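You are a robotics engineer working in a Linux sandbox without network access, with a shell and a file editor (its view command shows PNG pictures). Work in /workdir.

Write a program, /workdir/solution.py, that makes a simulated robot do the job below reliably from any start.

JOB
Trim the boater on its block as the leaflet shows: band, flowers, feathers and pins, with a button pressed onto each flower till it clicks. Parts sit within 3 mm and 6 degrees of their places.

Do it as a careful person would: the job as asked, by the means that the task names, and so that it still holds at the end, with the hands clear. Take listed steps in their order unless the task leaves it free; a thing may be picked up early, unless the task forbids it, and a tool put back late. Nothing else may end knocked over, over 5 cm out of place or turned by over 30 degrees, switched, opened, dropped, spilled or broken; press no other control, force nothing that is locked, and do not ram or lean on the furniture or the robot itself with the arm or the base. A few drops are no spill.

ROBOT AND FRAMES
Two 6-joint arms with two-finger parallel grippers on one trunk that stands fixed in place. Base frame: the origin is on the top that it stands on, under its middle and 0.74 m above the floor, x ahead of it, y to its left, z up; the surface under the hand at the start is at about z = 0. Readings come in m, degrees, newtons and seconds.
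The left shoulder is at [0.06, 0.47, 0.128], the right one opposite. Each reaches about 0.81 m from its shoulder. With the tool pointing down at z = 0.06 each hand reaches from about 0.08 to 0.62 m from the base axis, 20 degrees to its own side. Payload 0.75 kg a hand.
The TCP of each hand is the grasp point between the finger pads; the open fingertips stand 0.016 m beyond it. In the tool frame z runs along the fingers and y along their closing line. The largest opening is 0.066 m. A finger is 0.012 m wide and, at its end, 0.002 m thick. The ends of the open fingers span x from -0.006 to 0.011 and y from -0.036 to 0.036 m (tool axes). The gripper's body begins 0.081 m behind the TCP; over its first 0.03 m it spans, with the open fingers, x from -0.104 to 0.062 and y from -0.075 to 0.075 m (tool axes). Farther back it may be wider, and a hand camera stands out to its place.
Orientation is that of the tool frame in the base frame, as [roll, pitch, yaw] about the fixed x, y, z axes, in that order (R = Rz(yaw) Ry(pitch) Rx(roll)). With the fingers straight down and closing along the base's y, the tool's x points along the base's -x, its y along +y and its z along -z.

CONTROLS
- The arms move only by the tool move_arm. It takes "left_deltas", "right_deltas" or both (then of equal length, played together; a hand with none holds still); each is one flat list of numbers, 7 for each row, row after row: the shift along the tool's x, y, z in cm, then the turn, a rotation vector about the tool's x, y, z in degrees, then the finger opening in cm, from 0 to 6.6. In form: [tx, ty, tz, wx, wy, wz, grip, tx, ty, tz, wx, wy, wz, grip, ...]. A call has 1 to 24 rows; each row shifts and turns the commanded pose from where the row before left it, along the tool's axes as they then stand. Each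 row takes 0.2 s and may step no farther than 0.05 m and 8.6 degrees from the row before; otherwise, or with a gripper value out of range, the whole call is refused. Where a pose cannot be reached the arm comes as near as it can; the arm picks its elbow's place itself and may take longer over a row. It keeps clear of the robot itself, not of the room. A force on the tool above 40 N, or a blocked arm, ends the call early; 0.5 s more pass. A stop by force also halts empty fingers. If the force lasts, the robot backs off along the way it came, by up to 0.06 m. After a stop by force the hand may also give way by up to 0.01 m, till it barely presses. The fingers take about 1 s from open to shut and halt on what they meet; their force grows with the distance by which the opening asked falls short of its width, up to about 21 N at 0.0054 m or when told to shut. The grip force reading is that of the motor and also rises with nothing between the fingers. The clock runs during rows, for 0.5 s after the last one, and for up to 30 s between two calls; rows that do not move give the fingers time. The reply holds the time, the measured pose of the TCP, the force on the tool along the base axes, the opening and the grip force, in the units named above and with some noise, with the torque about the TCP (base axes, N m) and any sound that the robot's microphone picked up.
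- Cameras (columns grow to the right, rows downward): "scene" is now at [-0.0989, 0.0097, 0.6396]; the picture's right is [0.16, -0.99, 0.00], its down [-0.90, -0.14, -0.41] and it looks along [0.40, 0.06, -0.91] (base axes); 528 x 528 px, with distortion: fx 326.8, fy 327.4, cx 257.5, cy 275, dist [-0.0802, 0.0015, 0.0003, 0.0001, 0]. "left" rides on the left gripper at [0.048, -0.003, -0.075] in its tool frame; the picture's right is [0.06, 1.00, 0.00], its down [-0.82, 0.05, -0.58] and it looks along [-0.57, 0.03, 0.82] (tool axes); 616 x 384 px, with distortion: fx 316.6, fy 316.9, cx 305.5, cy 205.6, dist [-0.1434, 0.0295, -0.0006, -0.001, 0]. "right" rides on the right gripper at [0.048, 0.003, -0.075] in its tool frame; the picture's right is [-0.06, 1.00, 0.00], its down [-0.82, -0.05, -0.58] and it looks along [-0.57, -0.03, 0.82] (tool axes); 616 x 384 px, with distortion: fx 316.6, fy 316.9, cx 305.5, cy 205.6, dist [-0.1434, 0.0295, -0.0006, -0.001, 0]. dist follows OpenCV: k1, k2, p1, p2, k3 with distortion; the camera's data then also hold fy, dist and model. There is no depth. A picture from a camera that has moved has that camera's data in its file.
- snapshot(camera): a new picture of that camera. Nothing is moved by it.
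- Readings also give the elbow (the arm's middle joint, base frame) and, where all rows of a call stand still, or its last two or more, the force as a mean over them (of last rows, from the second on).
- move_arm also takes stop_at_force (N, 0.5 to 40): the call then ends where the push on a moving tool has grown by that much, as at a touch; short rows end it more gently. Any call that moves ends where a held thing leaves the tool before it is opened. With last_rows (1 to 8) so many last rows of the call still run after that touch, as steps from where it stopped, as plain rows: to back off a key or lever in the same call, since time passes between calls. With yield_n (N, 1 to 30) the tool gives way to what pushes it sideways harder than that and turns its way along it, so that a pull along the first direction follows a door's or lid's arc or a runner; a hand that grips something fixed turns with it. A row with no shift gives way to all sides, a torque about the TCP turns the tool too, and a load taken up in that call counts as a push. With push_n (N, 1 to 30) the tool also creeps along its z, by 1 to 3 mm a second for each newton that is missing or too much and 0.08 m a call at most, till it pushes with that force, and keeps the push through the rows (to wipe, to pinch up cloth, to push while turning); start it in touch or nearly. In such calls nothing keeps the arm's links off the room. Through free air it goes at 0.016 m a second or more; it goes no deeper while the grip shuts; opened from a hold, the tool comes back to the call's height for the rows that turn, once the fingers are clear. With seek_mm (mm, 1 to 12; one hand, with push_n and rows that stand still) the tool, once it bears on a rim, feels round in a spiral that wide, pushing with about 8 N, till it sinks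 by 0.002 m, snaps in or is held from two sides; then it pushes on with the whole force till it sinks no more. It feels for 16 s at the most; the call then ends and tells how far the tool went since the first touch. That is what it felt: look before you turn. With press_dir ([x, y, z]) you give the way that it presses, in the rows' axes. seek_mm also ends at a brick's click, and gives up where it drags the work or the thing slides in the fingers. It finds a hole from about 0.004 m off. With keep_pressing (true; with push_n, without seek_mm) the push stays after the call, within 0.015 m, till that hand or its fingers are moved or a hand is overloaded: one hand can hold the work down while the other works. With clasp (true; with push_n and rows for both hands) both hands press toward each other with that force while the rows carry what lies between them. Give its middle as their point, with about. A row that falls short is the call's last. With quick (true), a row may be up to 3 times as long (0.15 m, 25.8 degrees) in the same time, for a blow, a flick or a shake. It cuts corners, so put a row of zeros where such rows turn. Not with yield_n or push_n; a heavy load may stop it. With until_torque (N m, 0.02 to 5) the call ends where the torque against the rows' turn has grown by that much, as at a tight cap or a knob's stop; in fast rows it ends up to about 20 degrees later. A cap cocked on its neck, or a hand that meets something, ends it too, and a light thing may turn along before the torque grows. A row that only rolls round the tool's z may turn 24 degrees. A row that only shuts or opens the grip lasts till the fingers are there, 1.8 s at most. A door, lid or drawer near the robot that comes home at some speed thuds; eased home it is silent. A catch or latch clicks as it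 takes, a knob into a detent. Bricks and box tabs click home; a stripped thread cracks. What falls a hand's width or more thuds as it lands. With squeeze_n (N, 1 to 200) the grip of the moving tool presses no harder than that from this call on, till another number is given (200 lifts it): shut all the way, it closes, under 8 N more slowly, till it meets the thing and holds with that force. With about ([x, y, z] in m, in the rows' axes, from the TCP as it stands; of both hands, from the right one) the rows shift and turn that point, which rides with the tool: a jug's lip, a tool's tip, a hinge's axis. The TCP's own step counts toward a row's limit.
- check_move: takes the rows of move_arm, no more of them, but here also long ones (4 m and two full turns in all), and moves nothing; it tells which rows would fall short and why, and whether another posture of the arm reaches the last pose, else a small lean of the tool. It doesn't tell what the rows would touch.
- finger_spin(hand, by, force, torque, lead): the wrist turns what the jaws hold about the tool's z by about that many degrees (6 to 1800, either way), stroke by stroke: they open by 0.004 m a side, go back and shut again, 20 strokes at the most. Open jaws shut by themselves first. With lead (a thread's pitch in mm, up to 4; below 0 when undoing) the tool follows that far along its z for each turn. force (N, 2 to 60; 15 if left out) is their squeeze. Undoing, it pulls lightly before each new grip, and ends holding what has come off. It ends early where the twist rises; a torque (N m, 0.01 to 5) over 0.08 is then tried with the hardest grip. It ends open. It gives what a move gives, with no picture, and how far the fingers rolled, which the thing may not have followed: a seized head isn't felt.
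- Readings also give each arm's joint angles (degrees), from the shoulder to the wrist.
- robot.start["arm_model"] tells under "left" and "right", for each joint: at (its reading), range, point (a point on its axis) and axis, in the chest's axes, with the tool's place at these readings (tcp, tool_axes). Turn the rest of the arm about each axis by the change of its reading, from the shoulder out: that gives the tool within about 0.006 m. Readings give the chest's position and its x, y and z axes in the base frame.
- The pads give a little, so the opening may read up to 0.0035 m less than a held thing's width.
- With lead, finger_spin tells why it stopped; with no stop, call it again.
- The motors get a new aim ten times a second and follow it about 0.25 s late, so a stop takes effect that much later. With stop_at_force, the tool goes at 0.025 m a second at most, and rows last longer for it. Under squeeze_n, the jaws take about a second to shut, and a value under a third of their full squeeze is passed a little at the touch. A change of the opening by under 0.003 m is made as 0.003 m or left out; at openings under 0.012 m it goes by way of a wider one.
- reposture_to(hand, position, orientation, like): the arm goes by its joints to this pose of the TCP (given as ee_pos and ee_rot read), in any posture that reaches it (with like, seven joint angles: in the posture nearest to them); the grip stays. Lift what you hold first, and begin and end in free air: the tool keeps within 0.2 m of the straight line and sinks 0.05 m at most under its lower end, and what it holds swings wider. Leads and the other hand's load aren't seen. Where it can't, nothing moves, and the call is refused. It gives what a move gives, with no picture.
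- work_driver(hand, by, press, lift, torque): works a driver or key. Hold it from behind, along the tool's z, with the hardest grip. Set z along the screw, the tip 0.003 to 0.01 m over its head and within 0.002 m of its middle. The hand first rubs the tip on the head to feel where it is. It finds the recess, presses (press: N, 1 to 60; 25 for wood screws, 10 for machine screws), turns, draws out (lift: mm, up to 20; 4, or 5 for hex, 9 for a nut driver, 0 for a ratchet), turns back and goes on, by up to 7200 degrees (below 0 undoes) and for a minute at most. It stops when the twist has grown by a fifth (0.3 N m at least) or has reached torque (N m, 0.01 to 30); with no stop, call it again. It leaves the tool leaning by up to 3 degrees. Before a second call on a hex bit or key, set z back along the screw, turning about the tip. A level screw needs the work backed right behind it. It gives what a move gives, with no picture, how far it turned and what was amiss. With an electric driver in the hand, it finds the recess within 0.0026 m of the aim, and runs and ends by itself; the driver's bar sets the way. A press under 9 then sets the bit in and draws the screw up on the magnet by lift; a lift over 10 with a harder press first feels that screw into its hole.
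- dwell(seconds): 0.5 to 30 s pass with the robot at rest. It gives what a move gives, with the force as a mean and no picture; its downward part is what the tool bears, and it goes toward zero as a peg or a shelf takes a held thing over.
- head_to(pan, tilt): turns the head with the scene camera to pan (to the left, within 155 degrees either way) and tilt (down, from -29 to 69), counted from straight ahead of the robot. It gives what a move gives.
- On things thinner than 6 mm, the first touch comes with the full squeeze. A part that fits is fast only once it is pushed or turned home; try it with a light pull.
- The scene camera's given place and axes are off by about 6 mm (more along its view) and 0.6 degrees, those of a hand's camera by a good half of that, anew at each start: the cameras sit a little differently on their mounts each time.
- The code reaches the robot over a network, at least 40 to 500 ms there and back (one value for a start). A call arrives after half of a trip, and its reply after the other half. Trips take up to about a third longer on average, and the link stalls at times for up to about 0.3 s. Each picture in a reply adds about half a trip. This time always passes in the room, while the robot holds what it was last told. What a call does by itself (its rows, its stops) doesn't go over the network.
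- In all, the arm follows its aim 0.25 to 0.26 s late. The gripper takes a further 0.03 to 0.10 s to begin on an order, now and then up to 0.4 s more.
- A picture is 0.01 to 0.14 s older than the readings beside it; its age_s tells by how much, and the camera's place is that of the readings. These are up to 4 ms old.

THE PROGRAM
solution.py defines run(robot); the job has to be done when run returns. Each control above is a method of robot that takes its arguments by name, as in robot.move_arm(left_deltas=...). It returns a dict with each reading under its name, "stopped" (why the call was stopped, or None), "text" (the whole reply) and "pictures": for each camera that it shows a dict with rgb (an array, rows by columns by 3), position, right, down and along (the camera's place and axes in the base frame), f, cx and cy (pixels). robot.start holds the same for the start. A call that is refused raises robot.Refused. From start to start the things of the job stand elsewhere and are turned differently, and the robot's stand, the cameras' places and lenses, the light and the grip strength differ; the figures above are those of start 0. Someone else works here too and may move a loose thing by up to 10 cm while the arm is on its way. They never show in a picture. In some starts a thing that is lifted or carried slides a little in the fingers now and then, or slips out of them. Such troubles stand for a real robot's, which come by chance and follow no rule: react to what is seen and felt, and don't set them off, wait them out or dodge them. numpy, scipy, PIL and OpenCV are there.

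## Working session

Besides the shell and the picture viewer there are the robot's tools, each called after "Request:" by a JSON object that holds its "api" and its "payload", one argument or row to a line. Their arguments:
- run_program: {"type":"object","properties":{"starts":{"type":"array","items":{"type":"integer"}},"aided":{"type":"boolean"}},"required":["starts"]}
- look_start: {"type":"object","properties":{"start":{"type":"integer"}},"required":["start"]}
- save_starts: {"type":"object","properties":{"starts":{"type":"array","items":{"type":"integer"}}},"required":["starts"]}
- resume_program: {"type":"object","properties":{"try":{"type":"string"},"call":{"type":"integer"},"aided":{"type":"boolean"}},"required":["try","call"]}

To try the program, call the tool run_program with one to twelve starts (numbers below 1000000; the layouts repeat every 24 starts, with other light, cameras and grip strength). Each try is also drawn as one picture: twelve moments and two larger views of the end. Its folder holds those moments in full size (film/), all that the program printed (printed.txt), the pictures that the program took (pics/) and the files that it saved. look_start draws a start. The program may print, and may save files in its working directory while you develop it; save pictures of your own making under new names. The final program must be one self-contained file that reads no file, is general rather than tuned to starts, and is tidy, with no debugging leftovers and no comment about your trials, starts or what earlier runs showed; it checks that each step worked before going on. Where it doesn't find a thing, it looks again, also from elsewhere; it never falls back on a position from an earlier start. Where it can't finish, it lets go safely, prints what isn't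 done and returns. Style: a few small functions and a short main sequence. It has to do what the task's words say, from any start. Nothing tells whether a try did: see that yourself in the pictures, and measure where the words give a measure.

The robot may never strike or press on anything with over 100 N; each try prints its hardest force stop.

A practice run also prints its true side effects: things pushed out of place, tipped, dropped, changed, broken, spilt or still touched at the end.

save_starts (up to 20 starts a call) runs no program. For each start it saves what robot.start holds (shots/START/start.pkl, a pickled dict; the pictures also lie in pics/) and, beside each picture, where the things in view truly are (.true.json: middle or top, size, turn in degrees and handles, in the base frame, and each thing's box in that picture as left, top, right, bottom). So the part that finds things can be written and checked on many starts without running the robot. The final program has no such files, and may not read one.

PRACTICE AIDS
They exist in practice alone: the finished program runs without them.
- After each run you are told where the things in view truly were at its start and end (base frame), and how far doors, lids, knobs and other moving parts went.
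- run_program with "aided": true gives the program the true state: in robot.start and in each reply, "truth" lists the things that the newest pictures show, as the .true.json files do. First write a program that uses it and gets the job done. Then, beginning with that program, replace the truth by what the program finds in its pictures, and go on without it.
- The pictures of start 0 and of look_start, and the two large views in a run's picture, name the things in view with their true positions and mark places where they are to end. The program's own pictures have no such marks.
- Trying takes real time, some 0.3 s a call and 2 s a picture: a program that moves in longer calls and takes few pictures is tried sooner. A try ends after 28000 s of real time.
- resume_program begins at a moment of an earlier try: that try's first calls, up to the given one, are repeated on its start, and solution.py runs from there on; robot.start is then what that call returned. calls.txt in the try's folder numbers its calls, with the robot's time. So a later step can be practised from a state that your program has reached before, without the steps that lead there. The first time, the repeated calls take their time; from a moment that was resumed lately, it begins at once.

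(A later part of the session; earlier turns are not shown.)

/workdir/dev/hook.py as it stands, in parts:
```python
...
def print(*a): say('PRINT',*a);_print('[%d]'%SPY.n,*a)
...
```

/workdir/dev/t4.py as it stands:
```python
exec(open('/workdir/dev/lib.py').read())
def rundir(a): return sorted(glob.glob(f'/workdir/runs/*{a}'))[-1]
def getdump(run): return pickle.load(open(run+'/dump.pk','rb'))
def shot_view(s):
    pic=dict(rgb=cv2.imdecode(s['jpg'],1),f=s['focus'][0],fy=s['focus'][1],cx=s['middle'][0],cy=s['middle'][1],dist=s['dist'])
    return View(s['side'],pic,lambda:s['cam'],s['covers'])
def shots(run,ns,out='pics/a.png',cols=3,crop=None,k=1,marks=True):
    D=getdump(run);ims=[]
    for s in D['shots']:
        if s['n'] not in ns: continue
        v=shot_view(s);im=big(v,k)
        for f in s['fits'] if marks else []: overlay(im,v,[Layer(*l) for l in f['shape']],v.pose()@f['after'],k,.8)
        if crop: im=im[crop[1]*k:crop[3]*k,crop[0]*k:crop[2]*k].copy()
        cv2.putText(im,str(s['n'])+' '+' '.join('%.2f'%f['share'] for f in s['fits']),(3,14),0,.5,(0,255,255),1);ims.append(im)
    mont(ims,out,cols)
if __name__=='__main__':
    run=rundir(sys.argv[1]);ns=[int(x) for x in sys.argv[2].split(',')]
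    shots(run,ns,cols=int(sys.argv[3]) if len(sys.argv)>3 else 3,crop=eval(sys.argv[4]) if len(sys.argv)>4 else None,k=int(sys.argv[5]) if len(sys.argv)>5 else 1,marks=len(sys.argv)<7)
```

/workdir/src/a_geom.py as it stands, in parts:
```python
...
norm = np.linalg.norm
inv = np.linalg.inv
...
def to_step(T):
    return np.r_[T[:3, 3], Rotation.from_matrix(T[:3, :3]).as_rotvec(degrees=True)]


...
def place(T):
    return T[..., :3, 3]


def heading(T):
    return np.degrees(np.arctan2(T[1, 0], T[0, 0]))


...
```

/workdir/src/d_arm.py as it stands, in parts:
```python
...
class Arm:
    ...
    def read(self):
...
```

Request:
{"api": "run_program", "payload": {
  "starts": [59,61,50,100,101,102,103,104],
  "aided": true
}}

```text
start 59: the program ran to its end; ended at 1422 s after 733 calls; force stops 0; side effects: none; picture: runs/027_start59/film.png
truly, at the start (base frame, m): navy hat band middle [0.102, 0.274, 0.013], turned -138.0 degrees; green feather middle [0.377, 0.338, 0.07], turned -89.0 degrees; pearl hat pin middle [0.377, 0.238, 0.038], turned -89.0 degrees; purple feather middle [0.378, 0.288, 0.07], turned -89.0 degrees; pearl hat pin middle [0.377, 0.188, 0.038], turned -89.0 degrees; red felt flower middle [0.145, -0.322, 0.006], turned 37.0 degrees; yellow felt flower middle [0.195, -0.182, 0.006], turned -157.0 degrees; pink felt flower middle [0.327, -0.263, 0.006], turned -76.0 degrees; blue felt flower middle [0.344, -0.346, 0.006], turned 23.0 degrees; gilt press button middle [0.318, -0.169, 0.007], turned 140.0 degrees; gilt press button middle [0.413, -0.305, 0.007], turned -137.0 degrees; gilt press button middle [0.408, -0.252, 0.007], turned 12.0 degrees; gilt press button middle [0.406, -0.421, 0.007], turned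 -116.0 degrees; plain boater middle [0.292, -0.03, 0.055], turned -90.0 degrees; leaflet middle [0.548, -0.206, 0.133], turned -91.0 degrees; feather holder middle [0.376, 0.263, 0.014], turned -89.0 degrees
truly, at the end (base frame, m): navy hat band middle [0.292, -0.033, 0.038], turned -90.0 degrees; green feather middle [0.377, 0.338, 0.07], turned -89.0 degrees; pearl hat pin middle [0.377, 0.238, 0.038], turned -89.0 degrees; purple feather middle [0.378, 0.288, 0.07], turned -89.0 degrees; pearl hat pin middle [0.377, 0.188, 0.038], turned -89.0 degrees; red felt flower middle [0.23, 0.058, 0.031], turned 90.0 degrees; yellow felt flower middle [0.195, 0.004, 0.031], turned -149.0 degrees; pink felt flower middle [0.195, -0.064, 0.031], turned 30.0 degrees; blue felt flower middle [0.23, -0.119, 0.031], turned 90.0 degrees; gilt press button middle [0.259, -0.114, 0.037], turned 93.0 degrees; gilt press button middle [0.195, -0.064, 0.044], turned -56.0 degrees; gilt press button middle [0.23, 0.059, 0.044], turned -13.0 degrees; gilt press button middle [0.195, 0.004, 0.044], turned -45.0 degrees; long brim piece middle [0.29, -0.52, 0.012], turned 0.0 degrees; short brim piece middle [0.29, -0.44, 0.012], turned 90.0 degrees; short brim piece middle [0.29, -0.6, 0.012], turned 90.0 degrees
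[494] the blue flower's button is not where it was; trying again
[547] the blue flower's button is not to be seen; trying again
[551] there is no way to take the blue flower's button; trying again
[558] there is no way to take the blue flower's button; trying again
[605] the blue flower's button is not to be seen; trying again
[646] the blue flower's button is not to be seen; trying again
[687] the blue flower's button is not to be seen; trying again
[728] the blue flower's button is not to be seen; trying again
[732] Not done: blue flower's button, band, first pin, second pin, green feather, purple feather
[733] hat yaw 0 | bba 1,0,0 y0 t0 | rfl -0,-0,0 y0 t0 | yfl -0,-0,0 y1 t0 | pfl -0,0,0 y0 t0 | bfl -0,-1,0 y0 t0 | rbu -0,1,0 y0 t0 | ybu -0,-0,0 y0 t0 | pbu -0,0,0 y0 t0 | bbu 29,4,-7 y0 t163 BAD
[733] calls 733 pictures 189 time 1421.4 cpu 144

start 61: the program ran to its end; ended at 560 s after 284 calls; force stops 1, the hardest at 67 N; side effects: none; picture: runs/027_start61/film.png
truly, at the start (base frame, m): navy hat band middle [0.127, 0.245, 0.013], turned -68.0 degrees; green feather middle [0.356, 0.308, 0.07], turned -86.0 degrees; pearl hat pin middle [0.362, 0.208, 0.038], turned -86.0 degrees; purple feather middle [0.36, 0.258, 0.07], turned -86.0 degrees; pearl hat pin middle [0.366, 0.158, 0.038], turned -86.0 degrees; red felt flower middle [0.124, -0.158, 0.006], turned -173.0 degrees; yellow felt flower middle [0.234, -0.344, 0.006], turned -90.0 degrees; pink felt flower middle [0.188, -0.242, 0.006], turned 76.0 degrees; blue felt flower middle [0.052, -0.208, 0.006], turned 177.0 degrees; gilt press button middle [0.448, -0.001, 0.007], turned 110.0 degrees; gilt press button middle [0.392, -0.255, 0.007], turned -157.0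 degrees; gilt press button middle [0.143, -0.36, 0.007], turned -22.0 degrees; gilt press button middle [0.296, -0.373, 0.007], turned -1.0 degrees; plain boater middle [0.292, -0.03, 0.055], turned -90.0 degrees; feather holder middle [0.36, 0.233, 0.014], turned -86.0 degrees; leaflet middle [0.526, 0.26, 0.133], turned 90.0 degrees
truly, at the end (base frame, m): navy hat band middle [0.292, -0.034, 0.038], turned -86.0 degrees; green feather middle [0.356, 0.308, 0.07], turned -86.0 degrees; pearl hat pin middle [0.362, 0.208, 0.038], turned -86.0 degrees; purple feather middle [0.36, 0.258, 0.07], turned -86.0 degrees; pearl hat pin middle [0.366, 0.158, 0.038], turned -86.0 degrees; red felt flower middle [0.229, 0.056, 0.031], turned 101.0 degrees; yellow felt flower middle [0.195, 0.001, 0.031], turned 126.0 degrees; pink felt flower middle [0.188, -0.242, 0.006], turned 76.0 degrees; blue felt flower middle [0.052, -0.208, 0.006], turned 177.0 degrees; gilt press button middle [0.448, -0.001, 0.007], turned 110.0 degrees; gilt press button middle [0.392, -0.255, 0.007], turned -157.0 degrees; gilt press button middle [0.143, -0.36, 0.007], turned -22.0 degrees; gilt press button middle [0.296, -0.373, 0.007], turned -1.0 degrees; long brim piece middle [0.29, -0.52, 0.012], turned 0.0 degrees; short brim piece middle [0.29, -0.44, 0.012], turned 90.0 degrees; short brim piece middle [0.29, -0.6, 0.012], turned 90.0 degrees
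[22] the band is not where it was; trying again
[77] the left arm was stopped: stopped in row 6 (left hand): the held thing left the tool; the commanded pose is now the measured one; trying again
[211] the right arm was stopped: stopped in row 3 (right hand): the force on the tool passed its limit at 67 N (the readings are from after the stop); the commanded pose is now the measured one; trying again
[214] the yellow flower has slipped; trying again
[219] there is no way to take the yellow flower; trying again
[226] there is no way to take the yellow flower; trying again
[231] there is no way to take the yellow flower; trying again
[247] the yellow flower is not where it was; trying again
[265] there is no way to take the yellow flower; trying again
[282] there is no way to take the yellow flower; trying again
[283] Not done: yellow flower, pink flower, blue flower, red flower's button, yellow flower's button, pink flower's button, blue flower's button, band, first pin, second pin, green feather, purple feather
[284] hat yaw 2 | bba -0,-1,0 y2 t0 | rfl 1,-0,0 y9 t0 BAD | yfl -0,0,0 y-26 t0 BAD
[284] calls 284 pictures 79 time 559.2 cpu 107

start 50: the program ran to its end; ended at 1309 s after 798 calls; force stops 0; side effects: none; picture: runs/027_start50/film.png
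truly, at the start (base frame, m): navy hat band middle [0.177, 0.261, 0.013], turned 152.0 degrees; green feather middle [0.371, 0.372, 0.07], turned -90.0 degrees; pearl hat pin middle [0.369, 0.272, 0.038], turned -90.0 degrees; purple feather middle [0.371, 0.322, 0.07], turned -90.0 degrees; pearl hat pin middle [0.369, 0.222, 0.038], turned -90.0 degrees; red felt flower middle [0.392, -0.208, 0.006], turned 31.0 degrees; yellow felt flower middle [0.112, -0.025, 0.006], turned 85.0 degrees; pink felt flower middle [0.358, -0.319, 0.006], turned 143.0 degrees; blue felt flower middle [0.128, -0.324, 0.006], turned -169.0 degrees; gilt press button middle [0.169, -0.073, 0.007], turned -86.0 degrees; gilt press button middle [0.406, -0.385, 0.007], turned -164.0 degrees; gilt press button middle [0.218, -0.248, 0.007], turned -99.0 degrees; gilt press button middle [0.283, -0.32, 0.007], turned 110.0 degrees; plain boater middle [0.292, -0.03, 0.055], turned -90.0 degrees; feather holder middle [0.369, 0.297, 0.014], turned -90.0 degrees; leaflet middle [0.526, 0.26, 0.133], turned 90.0 degrees
truly, at the end (base frame, m): navy hat band middle [0.293, -0.033, 0.038], turned -91.0 degrees; green feather middle [0.271, -0.122, 0.093], turned -4.0 degrees; pearl hat pin middle [0.313, 0.065, 0.061], turned -123.0 degrees; purple feather middle [0.31, -0.123, 0.093], turned -3.0 degrees; pearl hat pin middle [0.275, 0.066, 0.061], turned -94.0 degrees; red felt flower middle [0.232, 0.059, 0.031], turned 90.0 degrees; yellow felt flower middle [0.196, 0.004, 0.031], turned 30.0 degrees; pink felt flower middle [0.197, -0.064, 0.031], turned -89.0 degrees; blue felt flower middle [0.232, -0.118, 0.031], turned -30.0 degrees; gilt press button middle [0.232, -0.118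, 0.044], turned -39.0 degrees; gilt press button middle [0.196, -0.064, 0.044], turned -92.0 degrees; gilt press button middle [0.232, 0.059, 0.044], turned -6.0 degrees; gilt press button middle [0.197, 0.005, 0.044], turned 165.0 degrees; long brim piece middle [0.29, -0.52, 0.012], turned 0.0 degrees; short brim piece middle [0.29, -0.44, 0.012], turned 90.0 degrees; short brim piece middle [0.29, -0.6, 0.012], turned 90.0 degrees
[229] the red flower's button is not where it was; trying again
[676] the green feather does not go home; trying again
[721] the right arm did not get there; trying again
[797] The boater is trimmed.
[798] hat yaw 0 | bba 0,0,0 y-1 t0 | rfl -0,1,0 y0 t0 | yfl -1,-0,0 y0 t0 | pfl -0,0,0 y1 t0 | bfl -0,0,0 y0 t0 | rbu -0,1,0 y0 t0 | ybu -0,1,0 y0 t0 | pbu -1,0,0 y0 t0 | bbu -0,0,0 y0 t0 | fpi 1,0,-0 y0 t0 | spi 1,1,-0 y0 t0 | gfe -3,2,0 y-4 t0 BAD | pfe -2,1,0 y-3 t0
[798] calls 798 pictures 178 time 1308.3 cpu 109

start 100: the program ran to its end; ended at 1112 s after 680 calls; force stops 0; side effects: none; picture: runs/027_start100/film.png
truly, at the start (base frame, m): navy hat band middle [0.267, 0.457, 0.013], turned -96.0 degrees; green feather middle [0.432, 0.48, 0.07], turned -97.0 degrees; pearl hat pin middle [0.419, 0.381, 0.038], turned -97.0 degrees; purple feather middle [0.426, 0.43, 0.07], turned -97.0 degrees; pearl hat pin middle [0.413, 0.331, 0.038], turned -97.0 degrees; red felt flower middle [0.244, -0.064, 0.006], turned -100.0 degrees; yellow felt flower middle [0.45, -0.21, 0.006], turned 55.0 degrees; pink felt flower middle [0.152, 0.139, 0.006], turned -102.0 degrees; blue felt flower middle [0.345, -0.079, 0.006], turned 160.0 degrees; gilt press button middle [0.418, -0.133, 0.007], turned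 50.0 degrees; gilt press button middle [0.466, -0.034, 0.007], turned 17.0 degrees; gilt press button middle [0.342, -0.167, 0.007], turned 67.0 degrees; gilt press button middle [0.283, -0.165, 0.007], turned -9.0 degrees; plain boater middle [0.342, 0.12, 0.055], turned -90.0 degrees; feather holder middle [0.422, 0.405, 0.014], turned -97.0 degrees; leaflet middle [0.576, 0.41, 0.133], turned 90.0 degrees
truly, at the end (base frame, m): navy hat band middle [0.342, 0.117, 0.038], turned -91.0 degrees; green feather middle [0.152, 0.031, 0.004], turned 160.0 degrees; pearl hat pin middle [0.363, 0.216, 0.061], turned -111.0 degrees; purple feather middle [0.426, 0.431, 0.07], turned -97.0 degrees; pearl hat pin middle [0.326, 0.217, 0.061], turned -90.0 degrees; red felt flower middle [0.283, 0.21, 0.031], turned -33.0 degrees; yellow felt flower middle [0.247, 0.156, 0.031], turned 87.0 degrees; pink felt flower middle [0.246, 0.087, 0.031], turned -30.0 degrees; blue felt flower middle [0.281, 0.033, 0.031], turned -91.0 degrees; gilt press button middle [0.282, 0.21, 0.044], turned 160.0 degrees; gilt press button middle [0.246, 0.087, 0.044], turned 22.0 degrees; gilt press button middle [0.246, 0.156, 0.044], turned 163.0 degrees; gilt press button middle [0.28, 0.033, 0.044], turned -46.0 degrees; long brim piece middle [0.34, -0.53, 0.012], turned 0.0 degrees; short brim piece middle [0.34, -0.45, 0.012], turned 90.0 degrees; long brim piece middle [0.34, -0.37, 0.012], turned 0.0 degrees
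[646] the right arm did not get there; trying again
[647] the left arm cannot get there; trying again
[648] the left arm cannot get there; trying again
[649] the left arm cannot get there; trying again
[650] the left arm cannot get there; trying again
[651] the left arm cannot get there; trying again
[652] the left arm cannot get there; trying again
[653] the left arm cannot get there; trying again
[679] Not done: green feather, purple feather, first pin, second pin
[680] hat yaw -1 | bba 0,-1,0 y0 t0 | rfl 0,-0,0 y-2 t0 | yfl 0,-1,0 y-2 t0 | pfl 0,-1,0 y1 t0 | bfl 1,-1,0 y0 t0 | rbu -1,-0,0 y0 t0 | ybu -1,-1,0 y0 t0 | pbu 0,-1,0 y0 t0 | bbu 0,-1,0 y0 t0 | fpi 0,0,-0 y0 t0 | spi 1,1,-0 y0 t0 | gfe -169,4,-88 y161 t96 BAD
[680] calls 680 pictures 147 time 1111.2 cpu 80

start 101: the program ran to its end; ended at 1396 s after 758 calls; force stops 0; side effects: none; picture: runs/027_start101/film.png
truly, at the start (base frame, m): navy hat band middle [0.146, 0.231, 0.013], turned 163.0 degrees; green feather middle [0.365, 0.338, 0.07], turned -92.0 degrees; pearl hat pin middle [0.361, 0.238, 0.038], turned -92.0 degrees; purple feather middle [0.364, 0.288, 0.07], turned -92.0 degrees; pearl hat pin middle [0.359, 0.188, 0.038], turned -92.0 degrees; red felt flower middle [0.076, -0.186, 0.006], turned 145.0 degrees; yellow felt flower middle [0.27, -0.364, 0.006], turned 85.0 degrees; pink felt flower middle [0.316, -0.256, 0.006], turned 61.0 degrees; blue felt flower middle [0.122, -0.349, 0.006], turned 109.0 degrees; gilt press button middle [0.197, -0.212, 0.007], turned -17.0 degrees; gilt press button middle [0.394, -0.231, 0.007], turned -145.0 degrees; gilt press button middle [0.242, -0.205, 0.007], turned 99.0 degrees; gilt press button middle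 [0.151, -0.205, 0.007], turned -12.0 degrees; plain boater middle [0.292, -0.03, 0.055], turned -90.0 degrees; leaflet middle [0.543, -0.256, 0.133], turned -93.0 degrees; feather holder middle [0.361, 0.263, 0.014], turned -92.0 degrees
truly, at the end (base frame, m): navy hat band middle [0.292, -0.036, 0.038], turned -89.0 degrees; green feather middle [0.274, -0.125, 0.093], turned -1.0 degrees; pearl hat pin middle [0.31, 0.062, 0.061], turned -94.0 degrees; purple feather middle [0.312, -0.125, 0.093], turned -4.0 degrees; pearl hat pin middle [0.273, 0.062, 0.061], turned 149.0 degrees; red felt flower middle [0.23, 0.058, 0.031], turned -150.0 degrees; yellow felt flower middle [0.195, 0.002, 0.031], turned 151.0 degrees; pink felt flower middle [0.196, -0.066, 0.031], turned 150.0 degrees; blue felt flower middle [0.231, -0.12, 0.031], turned -89.0 degrees; gilt press button middle [0.232, -0.12, 0.044], turned 14.0 degrees; gilt press button middle [0.23, 0.057, 0.044], turned -140.0 degrees; gilt press button middle [0.196, -0.066, 0.044], turned 145.0 degrees; gilt press button middle [0.196, 0.003, 0.044], turned -12.0 degrees; long brim piece middle [0.29, -0.52, 0.012], turned 0.0 degrees; short brim piece middle [0.29, -0.44, 0.012], turned 90.0 degrees; short brim piece middle [0.29, -0.6, 0.012], turned 90.0 degrees
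[757] The boater is trimmed.
[758] hat yaw 0 | bba 0,-2,0 y1 t0 | rfl -1,1,0 y0 t0 | yfl -1,-1,0 y1 t0 | pfl -0,-1,0 y0 t0 | bfl -0,-1,0 y1 t0 | rbu -1,-0,0 y0 t0 | ybu -0,-0,0 y0 t0 | pbu -0,-1,0 y0 t0 | bbu 1,-1,0 y0 t0 | fpi -1,-2,-0 y0 t0 | spi 0,-2,-0 y0 t0 | gfe 1,0,0 y-1 t0 | pfe 1,0,0 y-4 t0
[758] calls 758 pictures 163 time 1395.0 cpu 98

start 102: the program ran to its end; ended at 1293 s after 693 calls; force stops 0; side effects: none; picture: runs/027_start102/film.png
truly, at the start (base frame, m): navy hat band middle [0.154, 0.247, 0.013], turned -105.0 degrees; green feather middle [0.423, 0.39, 0.07], turned -104.0 degrees; pearl hat pin middle [0.398, 0.293, 0.038], turned -104.0 degrees; purple feather middle [0.412, 0.341, 0.07], turned -104.0 degrees; pearl hat pin middle [0.386, 0.244, 0.038], turned -104.0 degrees; red felt flower middle [0.191, -0.293, 0.006], turned 3.0 degrees; yellow felt flower middle [0.349, -0.273, 0.006], turned -50.0 degrees; pink felt flower middle [0.178, 0.005, 0.006], turned -106.0 degrees; blue felt flower middle [0.414, -0.166, 0.006], turned -84.0 degrees; gilt press button middle [0.153, -0.139, 0.007], turned -160.0 degrees; gilt press button middle [0.453, -0.389, 0.007], turned -32.0 degrees; gilt press button middle [0.279, -0.21, 0.007], turned -179.0 degrees; gilt press button middle [0.365, -0.373, 0.007], turned 104.0 degrees; plain boater middle [0.342, -0.03, 0.055], turned -90.0 degrees; feather holder middle [0.404, 0.317, 0.014], turned -104.0 degrees; leaflet middle [0.586, -0.219, 0.133], turned -90.0 degrees
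truly, at the end (base frame, m): navy hat band middle [0.342, -0.034, 0.038], turned -90.0 degrees; green feather middle [0.323, -0.123, 0.093], turned -1.0 degrees; pearl hat pin middle [0.361, 0.064, 0.061], turned -93.0 degrees; purple feather middle [0.361, -0.122, 0.093], turned -5.0 degrees; pearl hat pin middle [0.323, 0.065, 0.061], turned -92.0 degrees; red felt flower middle [0.282, 0.059, 0.031], turned -91.0 degrees; yellow felt flower middle [0.247, 0.004, 0.031], turned -28.0 degrees; pink felt flower middle [0.246, -0.065, 0.031], turned -30.0 degrees; blue felt flower middle [0.282, -0.118, 0.031], turned -149.0 degrees; gilt press button middle [0.247, 0.005, 0.044], turned 115.0 degrees; gilt press button middle [0.282, 0.059, 0.044], turned -5.0 degrees; gilt press button middle [0.246, -0.064, 0.044], turned -163.0 degrees; gilt press button middle [0.282, -0.118, 0.044], turned -128.0 degrees; long brim piece middle [0.34, -0.52, 0.012], turned 0.0 degrees; short brim piece middle [0.34, -0.44, 0.012], turned 90.0 degrees; short brim piece middle [0.34, -0.6, 0.012], turned 90.0 degrees
[692] The boater is trimmed.
[693] hat yaw 0 | bba -1,-0,0 y0 t0 | rfl -0,1,0 y-1 t0 | yfl -0,-0,0 y2 t0 | pfl -1,-1,0 y0 t0 | bfl -0,0,0 y1 t0 | rbu -0,1,0 y0 t0 | ybu -0,1,0 y0 t0 | pbu -1,0,0 y0 t0 | bbu -0,0,0 y0 t0 | fpi -1,-1,-0 y0 t0 | spi -1,0,-0 y0 t0 | gfe -1,1,0 y-1 t0 | pfe -1,2,0 y-5 t0
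[693] calls 693 pictures 152 time 1292.3 cpu 84

start 103: the program ran to its end; ended at 1240 s after 696 calls; force stops 0; side effects: none; picture: runs/027_start103/film.png
truly, at the start (base frame, m): navy hat band middle [0.212, 0.291, 0.013], turned 95.0 degrees; green feather middle [0.39, 0.434, 0.07], turned -86.0 degrees; pearl hat pin middle [0.396, 0.334, 0.038], turned -86.0 degrees; purple feather middle [0.394, 0.384, 0.07], turned -86.0 degrees; pearl hat pin middle [0.399, 0.284, 0.038], turned -86.0 degrees; red felt flower middle [0.09, -0.207, 0.006], turned -154.0 degrees; yellow felt flower middle [0.395, -0.247, 0.006], turned 3.0 degrees; pink felt flower middle [0.172, -0.228, 0.006], turned -72.0 degrees; blue felt flower middle [0.13, 0.015, 0.006], turned -39.0 degrees; gilt press button middle [0.458, -0.218, 0.007], turned -130.0 degrees; gilt press button middle [0.12, -0.098, 0.007], turned 81.0 degrees; gilt press button middle [0.457, -0.354, 0.007], turned -103.0 degrees; gilt press button middle [0.159, -0.064, 0.007], turned -108.0 degrees; plain boater middle [0.342, 0.02, 0.055], turned -90.0 degrees; feather holder middle [0.394, 0.359, 0.014], turned -86.0 degrees; leaflet middle [0.576, 0.31, 0.133], turned 90.0 degrees
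truly, at the end (base frame, m): navy hat band middle [0.341, 0.016, 0.038], turned -91.0 degrees; green feather middle [0.147, 0.02, 0.004], turned 150.0 degrees; pearl hat pin middle [0.362, 0.115, 0.061], turned -92.0 degrees; purple feather middle [0.394, 0.384, 0.07], turned -86.0 degrees; pearl hat pin middle [0.323, 0.115, 0.061], turned -90.0 degrees; red felt flower middle [0.282, 0.108, 0.031], turned -31.0 degrees; yellow felt flower middle [0.246, 0.054, 0.031], turned 90.0 degrees; pink felt flower middle [0.245, -0.014, 0.031], turned -31.0 degrees; blue felt flower middle [0.279, -0.069, 0.031], turned 30.0 degrees; gilt press button middle [0.28, -0.069, 0.044], turned -44.0 degrees; gilt press button middle [0.246, 0.055, 0.044], turned 100.0 degrees; gilt press button middle [0.282, 0.109, 0.044], turned -72.0 degrees; gilt press button middle [0.245, -0.014, 0.044], turned -22.0 degrees; long brim piece middle [0.34, -0.47, 0.012], turned 0.0 degrees; short brim piece middle [0.34, -0.55, 0.012], turned 90.0 degrees; short brim piece middle [0.34, -0.39, 0.012], turned 90.0 degrees
[474] the blue flower's button is not where it was; trying again
[623] the right arm did not get there; trying again
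[629] the right hand does not see the green feather; trying again
[635] the right hand does not see the green feather; trying again
[641] the right hand does not see the green feather; trying again
[647] the right hand does not see the green feather; trying again
[653] the right hand does not see the green feather; trying again
[659] the right hand does not see the green feather; trying again
[665] the right hand does not see the green feather; trying again
[695] Not done: green feather, purple feather, first pin, second pin
[696] hat yaw -1 | bba -1,0,0 y0 t0 | rfl -1,-0,0 y0 t0 | yfl -1,-1,0 y1 t0 | pfl -1,-0,0 y0 t0 | bfl -1,-1,0 y1 t0 | rbu -1,1,0 y0 t0 | ybu -1,0,0 y0 t0 | pbu -1,-0,0 y0 t0 | bbu 0,-1,0 y0 t0 | fpi -1,1,-0 y0 t0 | spi -2,1,-0 y0 t0 | gfe -174,95,-88 y151 t96 BAD
[696] calls 696 pictures 167 time 1239.1 cpu 92

start 104: the program ran to its end; ended at 1279 s after 773 calls; force stops 0; side effects: none; picture: runs/027_start104/film.png
truly, at the start (base frame, m): navy hat band middle [0.234, 0.303, 0.013], turned -178.0 degrees; green feather middle [0.435, 0.479, 0.07], turned -91.0 degrees; pearl hat pin middle [0.432, 0.379, 0.038], turned -91.0 degrees; purple feather middle [0.434, 0.429, 0.07], turned -91.0 degrees; pearl hat pin middle [0.431, 0.329, 0.038], turned -91.0 degrees; red felt flower middle [0.151, 0.044, 0.006], turned -128.0 degrees; yellow felt flower middle [0.116, -0.21, 0.006], turned 134.0 degrees; pink felt flower middle [0.194, -0.261, 0.006], turned 4.0 degrees; blue felt flower middle [0.107, -0.095, 0.006], turned -87.0 degrees; gilt press button middle [0.466, -0.246, 0.007], turned -162.0 degrees; gilt press button middle [0.245, -0.133, 0.007], turned -64.0 degrees; gilt press button middle [0.375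, -0.089, 0.007], turned -58.0 degrees; gilt press button middle [0.293, -0.145, 0.007], turned 130.0 degrees; plain boater middle [0.342, 0.07, 0.055], turned -90.0 degrees; leaflet middle [0.592, -0.115, 0.133], turned -90.0 degrees; short brim piece middle [0.34, -0.34, 0.012], turned 90.0 degrees
truly, at the end (base frame, m): navy hat band middle [0.342, 0.067, 0.038], turned -90.0 degrees; green feather middle [0.323, -0.021, 0.093], turned 0.0 degrees; pearl hat pin middle [0.361, 0.166, 0.061], turned -119.0 degrees; purple feather middle [0.362, -0.021, 0.093], turned -2.0 degrees; pearl hat pin middle [0.323, 0.166, 0.061], turned -89.0 degrees; red felt flower middle [0.282, 0.159, 0.031], turned -30.0 degrees; yellow felt flower middle [0.247, 0.105, 0.031], turned 151.0 degrees; pink felt flower middle [0.246, 0.036, 0.031], turned -30.0 degrees; blue felt flower middle [0.281, -0.018, 0.031], turned -90.0 degrees; gilt press button middle [0.246, 0.105, 0.044], turned -155.0 degrees; gilt press button middle [0.246, 0.036, 0.044], turned -109.0 degrees; gilt press button middle [0.281, 0.159, 0.044], turned 48.0 degrees; gilt press button middle [0.282, -0.018, 0.044], turned 158.0 degrees; short brim piece middle [0.34, -0.5, 0.012], turned 90.0 degrees; long brim piece middle [0.34, -0.42, 0.012], turned 0.0 degrees; long brim piece middle [0.34, -0.58, 0.012], turned 0.0 degrees
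[153] the left arm was stopped: stopped in row 7 (left hand): the held thing left the tool; the commanded pose is now the measured one; trying again
[374] the yellow flower's button is not where it was; trying again
[772] The boater is trimmed.
[773] hat yaw 0 | bba 0,-0,0 y0 t0 | rfl 1,-0,0 y0 t0 | yfl 1,-0,0 y1 t0 | pfl -0,-1,0 y0 t0 | bfl -0,-1,0 y0 t0 | rbu -0,-0,0 y0 t0 | ybu -0,-0,0 y0 t0 | pbu -0,-1,0 y0 t0 | bbu 1,-1,0 y0 t0 | fpi 0,0,-0 y0 t0 | spi 0,0,-0 y0 t0 | gfe 0,2,0 y0 t0 | pfe 1,2,0 y-2 t0
[773] calls 773 pictures 169 time 1278.5 cpu 97
```

```bash
cd /workdir; L(){ awk -F'[][]' -v a=$2 -v b=$3 '$2>=a && $2<=b' runs/027_start$1/log.txt | cut -c1-${4:-230}; }; L 59 455 500; echo; L 100 636 648
```

```text
[458]    descend left -0.4 [ 0.3  0.6  0.4  0.1  0.1 -0.4] [-0.6, -0.3, 2.0]
[459]  closed 16.7 [ 0.3 -0.   0.5 -0.1 -0.1 -0.4]
[462]    hold r 0.00(0.0) 0.00(0.0) 1.00(0.2) blue flower's button [123.7 -91.9  71.7] yaw -169.4 tilt 0.9 TRUE [122. -93.  80.] 133.0 1 | in hand [ 0.1  0.   0.3 -0.  -0.1 -0.4] w16.7
[464]    hold r 0.90(1.2) 0.99(0.9) 0.38(0.0) 1.00(0.5) blue flower's button [ 234.  -120.7   78.4] yaw -148.5 tilt 0.8 TRUE [ 232. -122.   86.] 154.0 1 | in hand [ 0.3  0.1 -0.1 -0.  -0.2 -0.4] w16.7
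[468]    descend left -0.8 [-0.8  0.5  0.8  0.2 -0.7  0.1] [-1.2, -3.2, 0.7]
[469]    hold r 0.97(0.3) 0.96(0.2) 0.40(0.0) 0.87(0.3) blue flower's button [ 233.8 -120.6   54.3] yaw -148.2 tilt 0.3 TRUE [ 232. -121.   61.] 154.0 0 | in hand [ 0.4  0.1 -0.2 -0.  -0.2 -0.4] w16.7
[473]    descend left -0.2 [-0.  -0.2  0.2  0.5 -0.5  0. ] [0.2, 1.7, 0.7]
[474]    hold r 0.94(0.3) 0.96(0.0) 0.44(0.0) 0.94(0.4) blue flower's button [ 233.9 -119.7   47.9] yaw -148.1 tilt 0.1 TRUE [ 232. -121.   55.] 154.0 0 | in hand [ 0.5 -0.1 -0.3 -0.  -0.2 -0.4] w16.7
[479]    descend left 4.0 [ 3.7  0.1 -3.9  1.1  0.4 -0. ] [0.7, 0.5, 4.3]
[480]    hold r 0.91(0.3) 0.94(0.1) 0.83(2.8) 0.83(2.8) blue flower's button [ 235.5 -118.8   40.3] yaw -147.9 tilt 1.1 TRUE [ 236. -119.   51.] 145.0 14 | in hand [ 2.9 -0.3 -1.3 -0.1 -0.2 -0.4] w16.2
[485]    rest 0.97(0.4) 0.93(0.6) 0.93(1.0) 0.31(0.0) blue flower's button [ 232.  -117.6   36.1] yaw 0.1 tilt 0.6 TRUE [ 259. -114.   37.] 93.0 163 off [-0.  0.  0.  0. -0. -0.]
[485]  let go hat [291. -30.  55.] -90.0 0 band [292. -33.  38.] -90.0 0
[490]    rest 1.00(0.8) 0.37(0.0) blue flower's button [ 231.6 -117.6   36. ] yaw -0.3 tilt 0.4 TRUE [ 259. -114.   37.] 93.0 163 off [ 0.  0.  0. -0. -0.  0.]
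[492]    rest 1.00(0.6) 0.42(0.0) blue flower's button [ 231.6 -117.7   36. ] yaw -0.3 tilt 0.4 TRUE [ 259. -114.   37.] 93.0 163 off [0. 0. 0. 0. 0. 0.]
[494]    rest 1.00(0.6) 0.27(0.0) blue flower's button [ 231.4 -117.5   35.9] yaw -0.4 tilt 0.3 TRUE [ 259. -114.   37.] 93.0 163 off [ 0. -0.  0. -0. -0. -0.]
[494] PRINT the blue flower's button is not where it was; trying again
[498] survey hath(292,-29) holh(377,265) eas0(626,262) eas1(450,-202) eas2(445,-697) blub?
[500] survey hath(292,-28) holh(376,266) eas0(625,263) eas1(450,-202) eas2(445,-697) blub?

[636]  closed 3.4 [ 0.8 -0.4  1.9 -0.5 -0.2 -0.1]
[639]    hold l 0.00(0.0) 0.00(0.0) 0.44(0.0) green feather [437.2 487.6  83.9] yaw -104.9 tilt 2.0 TRUE [434. 483. 126.] -106.0 1 | in hand [ 0.8 -0.4  1.9 -0.5 -0.2 -0.1] w3.4
[639]  meeting 15 6.5 [150.   0. 170.] 105.00000000000001
[644]    hold l 0.00(0.0) 0.00(0.0) 0.56(0.0) 0.56(7.1) green feather [146.9   7.  169.7] yaw 102.9 tilt 5.9 TRUE [143.  -6. 207.] 105.0 2 | in hand [ 7.7 -1.1  3.3 -0.4 -6.  -1.5] w3.4
[646] PRINT the right arm did not get there; trying again
[647]  meeting 15 6.0 [250. -60. 170.] 90.0
[647] PRINT the left arm cannot get there; trying again
[648]  meeting 15 6.0 [250. -60. 170.] 90.0
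[648] PRINT the left arm cannot get there; trying again
```

```bash
cd /workdir && python3 dev/t4.py 027_start59 464,469,474,480,485,490 2 && python3 dev/t8.py 2>&1 | tail -3; cat dev/t8.py
```

```text
    kinds=sys.argv[1].split(',')
          ~~~~~~~~^^^
IndexError: list index out of range
# error of held parts relative to the hat, close to their seats (from log + dump)
exec(open('/workdir/dev/t4.py').read().split("if __name__")[0])
import re
MID={'band':(3.5,0,13),'flower':(0,0,5.5),'button':(0,0,7),'pin':(0,0,10.3),'feather':(0,1,41.5)}
SEAT={'band':25,'flower':25,'button':37,'pin':51,'feather':51}
kinds=sys.argv[1].split(',')
for run in sys.argv[2:]:
  for R in sorted(glob.glob(f'/workdir/runs/{run}*')):
    D=getdump(R);S={s['n']:s for s in D['shots']};hats={};h=None
    for n,_,_,r in D['log']:
        h=([t for t in r.get('truth') or [] if 'boater' in t['name']] or [h])[0];hats[n]=h
    row=''
    for l in open(R+'/log.txt'):
        m=re.match(r'\[(\d+)\] GRIP (.*) (left|right) (\d+)',l)
        if m: g=m[3][0]+m[4]
        if 'let go' in l and row: print(R[-10:],name[:3],name.split()[-1][:4],g,row);row=''
        m=re.match(r'\[(\d+)\]\s+hold (.) ((?:[\d.]+\([\d.]+\) )+)(.*?) \[.*TRUE \[(.*?)\] (\S+) (\d+)',l)
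        if not m: continue
        n=int(m[1]);name=m[4];k=name.split()[-1];f=S[n]['fits']
        if k not in kinds: continue
        P=f[-1]['world'];H=f[0]['world'];d=apply(P,[MID[k]])[0]-place(H)
        if norm(d[:2])>130 or P[2,3]>SEAT[k]+KINDS[k].entry+16: continue
        e=d-(np.array(m[5].split(),float)-np.array(hats[n]['centre'])*[1e3,1e3,0])
        row+=' | h%2.0f %4.1f %4.1f %4.1f %.2f t%s'%(P[2,3]-SEAT[k],*e,f[-1]['share'],m[7])
```

View /workdir/pics/a.png

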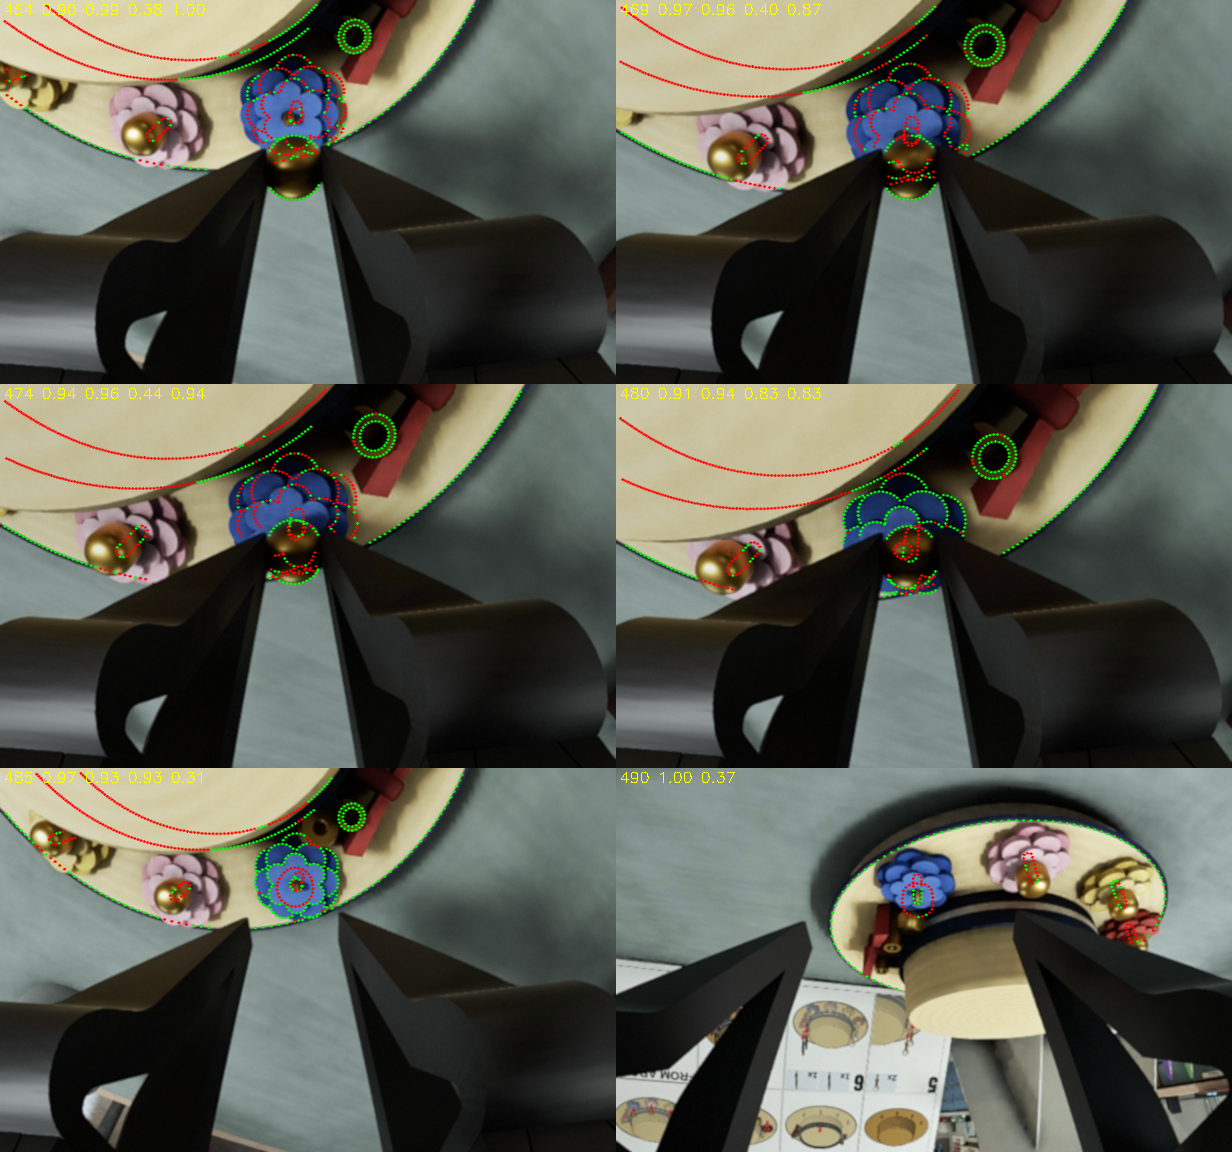

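```bash
cd /workdir && cat > dev/t9.py <<'E'
# the hat's believed pose and the fits, shot by shot
exec(open('/workdir/dev/t4.py').read().split("if __name__")[0])
D=getdump(rundir(sys.argv[1]));a,b=int(sys.argv[2]),int(sys.argv[3]);hats={};h=None
for n,_,_,r in D['log']:
    h=([t for t in r.get('truth') or [] if 'boater' in t['name']] or [h])[0];hats[n]=h
for s in D['shots']:
    if a<=s['n']<=b and s['fits']:
        H=s['fits'][0]['world']
        print(s['n'],s['side'][0],place(H),'%.1f'%heading(H),hats[s['n']]['centre'],hats[s['n']]['yaw'],' | '.join('%.2f %.1f r%.1f %s'%(f['share'],norm(place(f['after']-f['before'])),to_step(inv(f['before'])@f['after'])[5],place(inv(H)@f['world'])) for f in s['fits']))
E
python3 dev/t9.py 027_start59 395 486; python3 dev/t4.py 027_start59 464,469 2 "(200,20,400,210)" 4
```

```text
397 r [292.2 -29.3  -1.1] 0.1 [0.291, -0.03, 0.055] -90.0 0.93 0.3 r0.1 [-0.  0.  0.] | 0.92 0.3 r0.2 [ 0.5  1.4 24.2] | 0.90 0.2 r0.1 [-96.2 -34.4  26.1] | 1.00 0.7 r0.0 [-96.5 -34.5  36.8]
400 r [292.  -29.3  -1.1] 0.2 [0.291, -0.03, 0.055] -90.0 0.97 0.1 r0.0 [ 0. -0.  0.] | 0.95 0.1 r0.0 [ 0.6  1.5 24.1] | 0.86 0.2 r-0.0 [-96.1 -34.1  26.2] | 1.00 0.2 r-0.0 [-96.5 -34.3  36.7]
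413 r [292.8 -29.1  -1.1] 1.1 [0.291, -0.03, 0.055] -90.0 1.00 1.4 r0.9 [ 0.  0. -0.] | 0.97 2.2 r11.5 [  25.  -139.9    0.9]
416 r [293.2 -30.   -1. ] 1.0 [0.291, -0.03, 0.055] -90.0 1.00 1.6 r-0.1 [ 0.  0. -0.] | 0.92 1.3 r12.3 [  24.5 -138.1    0.8]
419 r [293.5 -30.2  -1. ] 0.9 [0.291, -0.03, 0.055] -90.0 1.00 0.9 r-0.1 [ 0. -0.  0.] | 0.84 0.9 r15.9 [  25.1 -138.7    0.4]
421 r [293.5 -30.3  -1. ] 0.9 [0.291, -0.03, 0.055] -90.0 1.00 0.1 r-0.0 [ 0. -0.  0.] | 0.52 0.0 r-0.0 [ 0.7  1.3 24.2] | 0.87 0.4 r-1.1 [  25.1 -138.4    0.3]
429 r [293.4 -30.2  -0.9] 0.9 [0.291, -0.03, 0.055] -90.0 1.00 0.4 r0.0 [-0.  0.  0.] | 0.63 1.0 r-0.2 [-0.2  1.6 24.1] | 0.75 0.3 r-0.0 [  52.4 -171.6   51.7]
433 r [293.2 -30.1  -0.9] 1.0 [0.291, -0.03, 0.055] -90.0 0.98 1.3 r0.1 [0. 0. 0.] | 0.71 1.2 r-0.0 [ 0.3  0.9 24.3] | 1.00 0.3 r0.0 [-167.   -62.7   36.6]
437 r [293.2 -30.2  -0.8] 1.2 [0.291, -0.03, 0.055] -90.0 0.98 0.3 r0.2 [0. 0. 0.] | 0.00 0.0 r-0.0 [ 0.3  1.1 24.2] | 1.00 0.3 r0.0 [-169.9  -61.5   15.2]
441 r [293.2 -30.2  -0.9] 1.2 [0.291, -0.03, 0.055] -90.0 1.00 0.2 r0.0 [0. 0. 0.] | 0.00 0.0 r-0.0 [ 0.3  1.  24.2] | 1.00 0.1 r0.0 [-169.3  -62.9    6.4]
444 r [293.2 -30.2  -0.8] 1.2 [0.291, -0.03, 0.055] -90.0 0.96 0.2 r-0.0 [0. 0. 0.] | 0.00 0.0 r-0.0 [ 0.3  1.1 24.2] | 1.00 0.1 r0.0 [-169.3  -62.5    3.5]
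449 r [292.9 -29.9  -0.9] 1.6 [0.291, -0.03, 0.055] -90.0 0.98 0.6 r0.4 [0. 0. 0.] | 0.93 0.7 r-0.5 [ 0.7  0.6 24.3] | 1.00 2.0 r0.0 [-169.6  -62.3    1.2]
451 r [292.6 -29.7  -0.7] 1.8 [0.291, -0.03, 0.055] -90.0 0.97 0.9 r0.3 [ 0. -0. -0.] | 0.90 1.2 r-14.6 [-170.4  -60.9    1.1]
453 r [292.6 -29.7  -0.7] 1.8 [0.291, -0.03, 0.055] -90.0 0.00 0.0 r-0.0 [ 0. -0.  0.] | 0.00 0.0 r0.0 [ 0.7  0.9 24.3] | 0.88 0.3 r-4.8 [-170.4  -60.9    1.1]
462 r [292.7 -29.7  -0.7] 1.8 [0.291, -0.03, 0.055] -90.0 0.00 0.0 r0.0 [0. 0. 0.] | 0.00 0.0 r0.0 [ 0.7  0.9 24.3] | 1.00 0.2 r0.0 [-170.   -57.    74.1]
464 r [292.4 -29.6  -0.8] 2.0 [0.291, -0.03, 0.055] -90.0 0.90 1.2 r0.2 [ 0.  0. -0.] | 0.99 0.9 r-0.9 [ 0.9  1.7 24.2] | 0.38 0.0 r-0.0 [-60.9 -88.6  26.3] | 1.00 0.5 r-0.0 [-60.7 -89.2  79.7]
469 r [292.4 -29.6  -0.9] 2.0 [0.291, -0.03, 0.055] -90.0 0.97 0.3 r0.0 [0. 0. 0.] | 0.96 0.2 r-0.0 [ 0.9  1.6 24.2] | 0.40 0.0 r0.0 [-60.8 -88.6  26.2] | 0.87 0.3 r-0.0 [-61.2 -89.1  55.5]
474 r [292.4 -29.6  -0.9] 2.0 [0.291, -0.03, 0.055] -90.0 0.94 0.3 r0.0 [ 0.  0. -0.] | 0.96 0.0 r0.0 [ 0.9  1.6 24.3] | 0.44 0.0 r0.0 [-60.8 -88.7  26.2] | 0.94 0.4 r-0.0 [-61.1 -88.2  49.2]
480 r [292.2 -29.7  -0.9] 1.7 [0.291, -0.03, 0.055] -90.0 0.91 0.3 r-0.3 [0. 0. 0.] | 0.94 0.1 r0.5 [ 1.   1.5 24.3] | 0.83 2.8 r-1.5 [-62.3 -86.6  26.7] | 0.83 2.8 r-0.0 [-58.9 -87.6  41.5]
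485 r [292.7 -29.4  -0.8] 0.7 [0.291, -0.03, 0.055] -90.0 0.97 0.4 r0.3 [0. 0. 0.] | 0.93 0.6 r-0.2 [ 0.8  1.4 24.3] | 0.93 1.0 r-0.5 [-61.6 -87.8  26.4] | 0.31 0.0 r0.0 [-61.5 -87.6  37. ]
```

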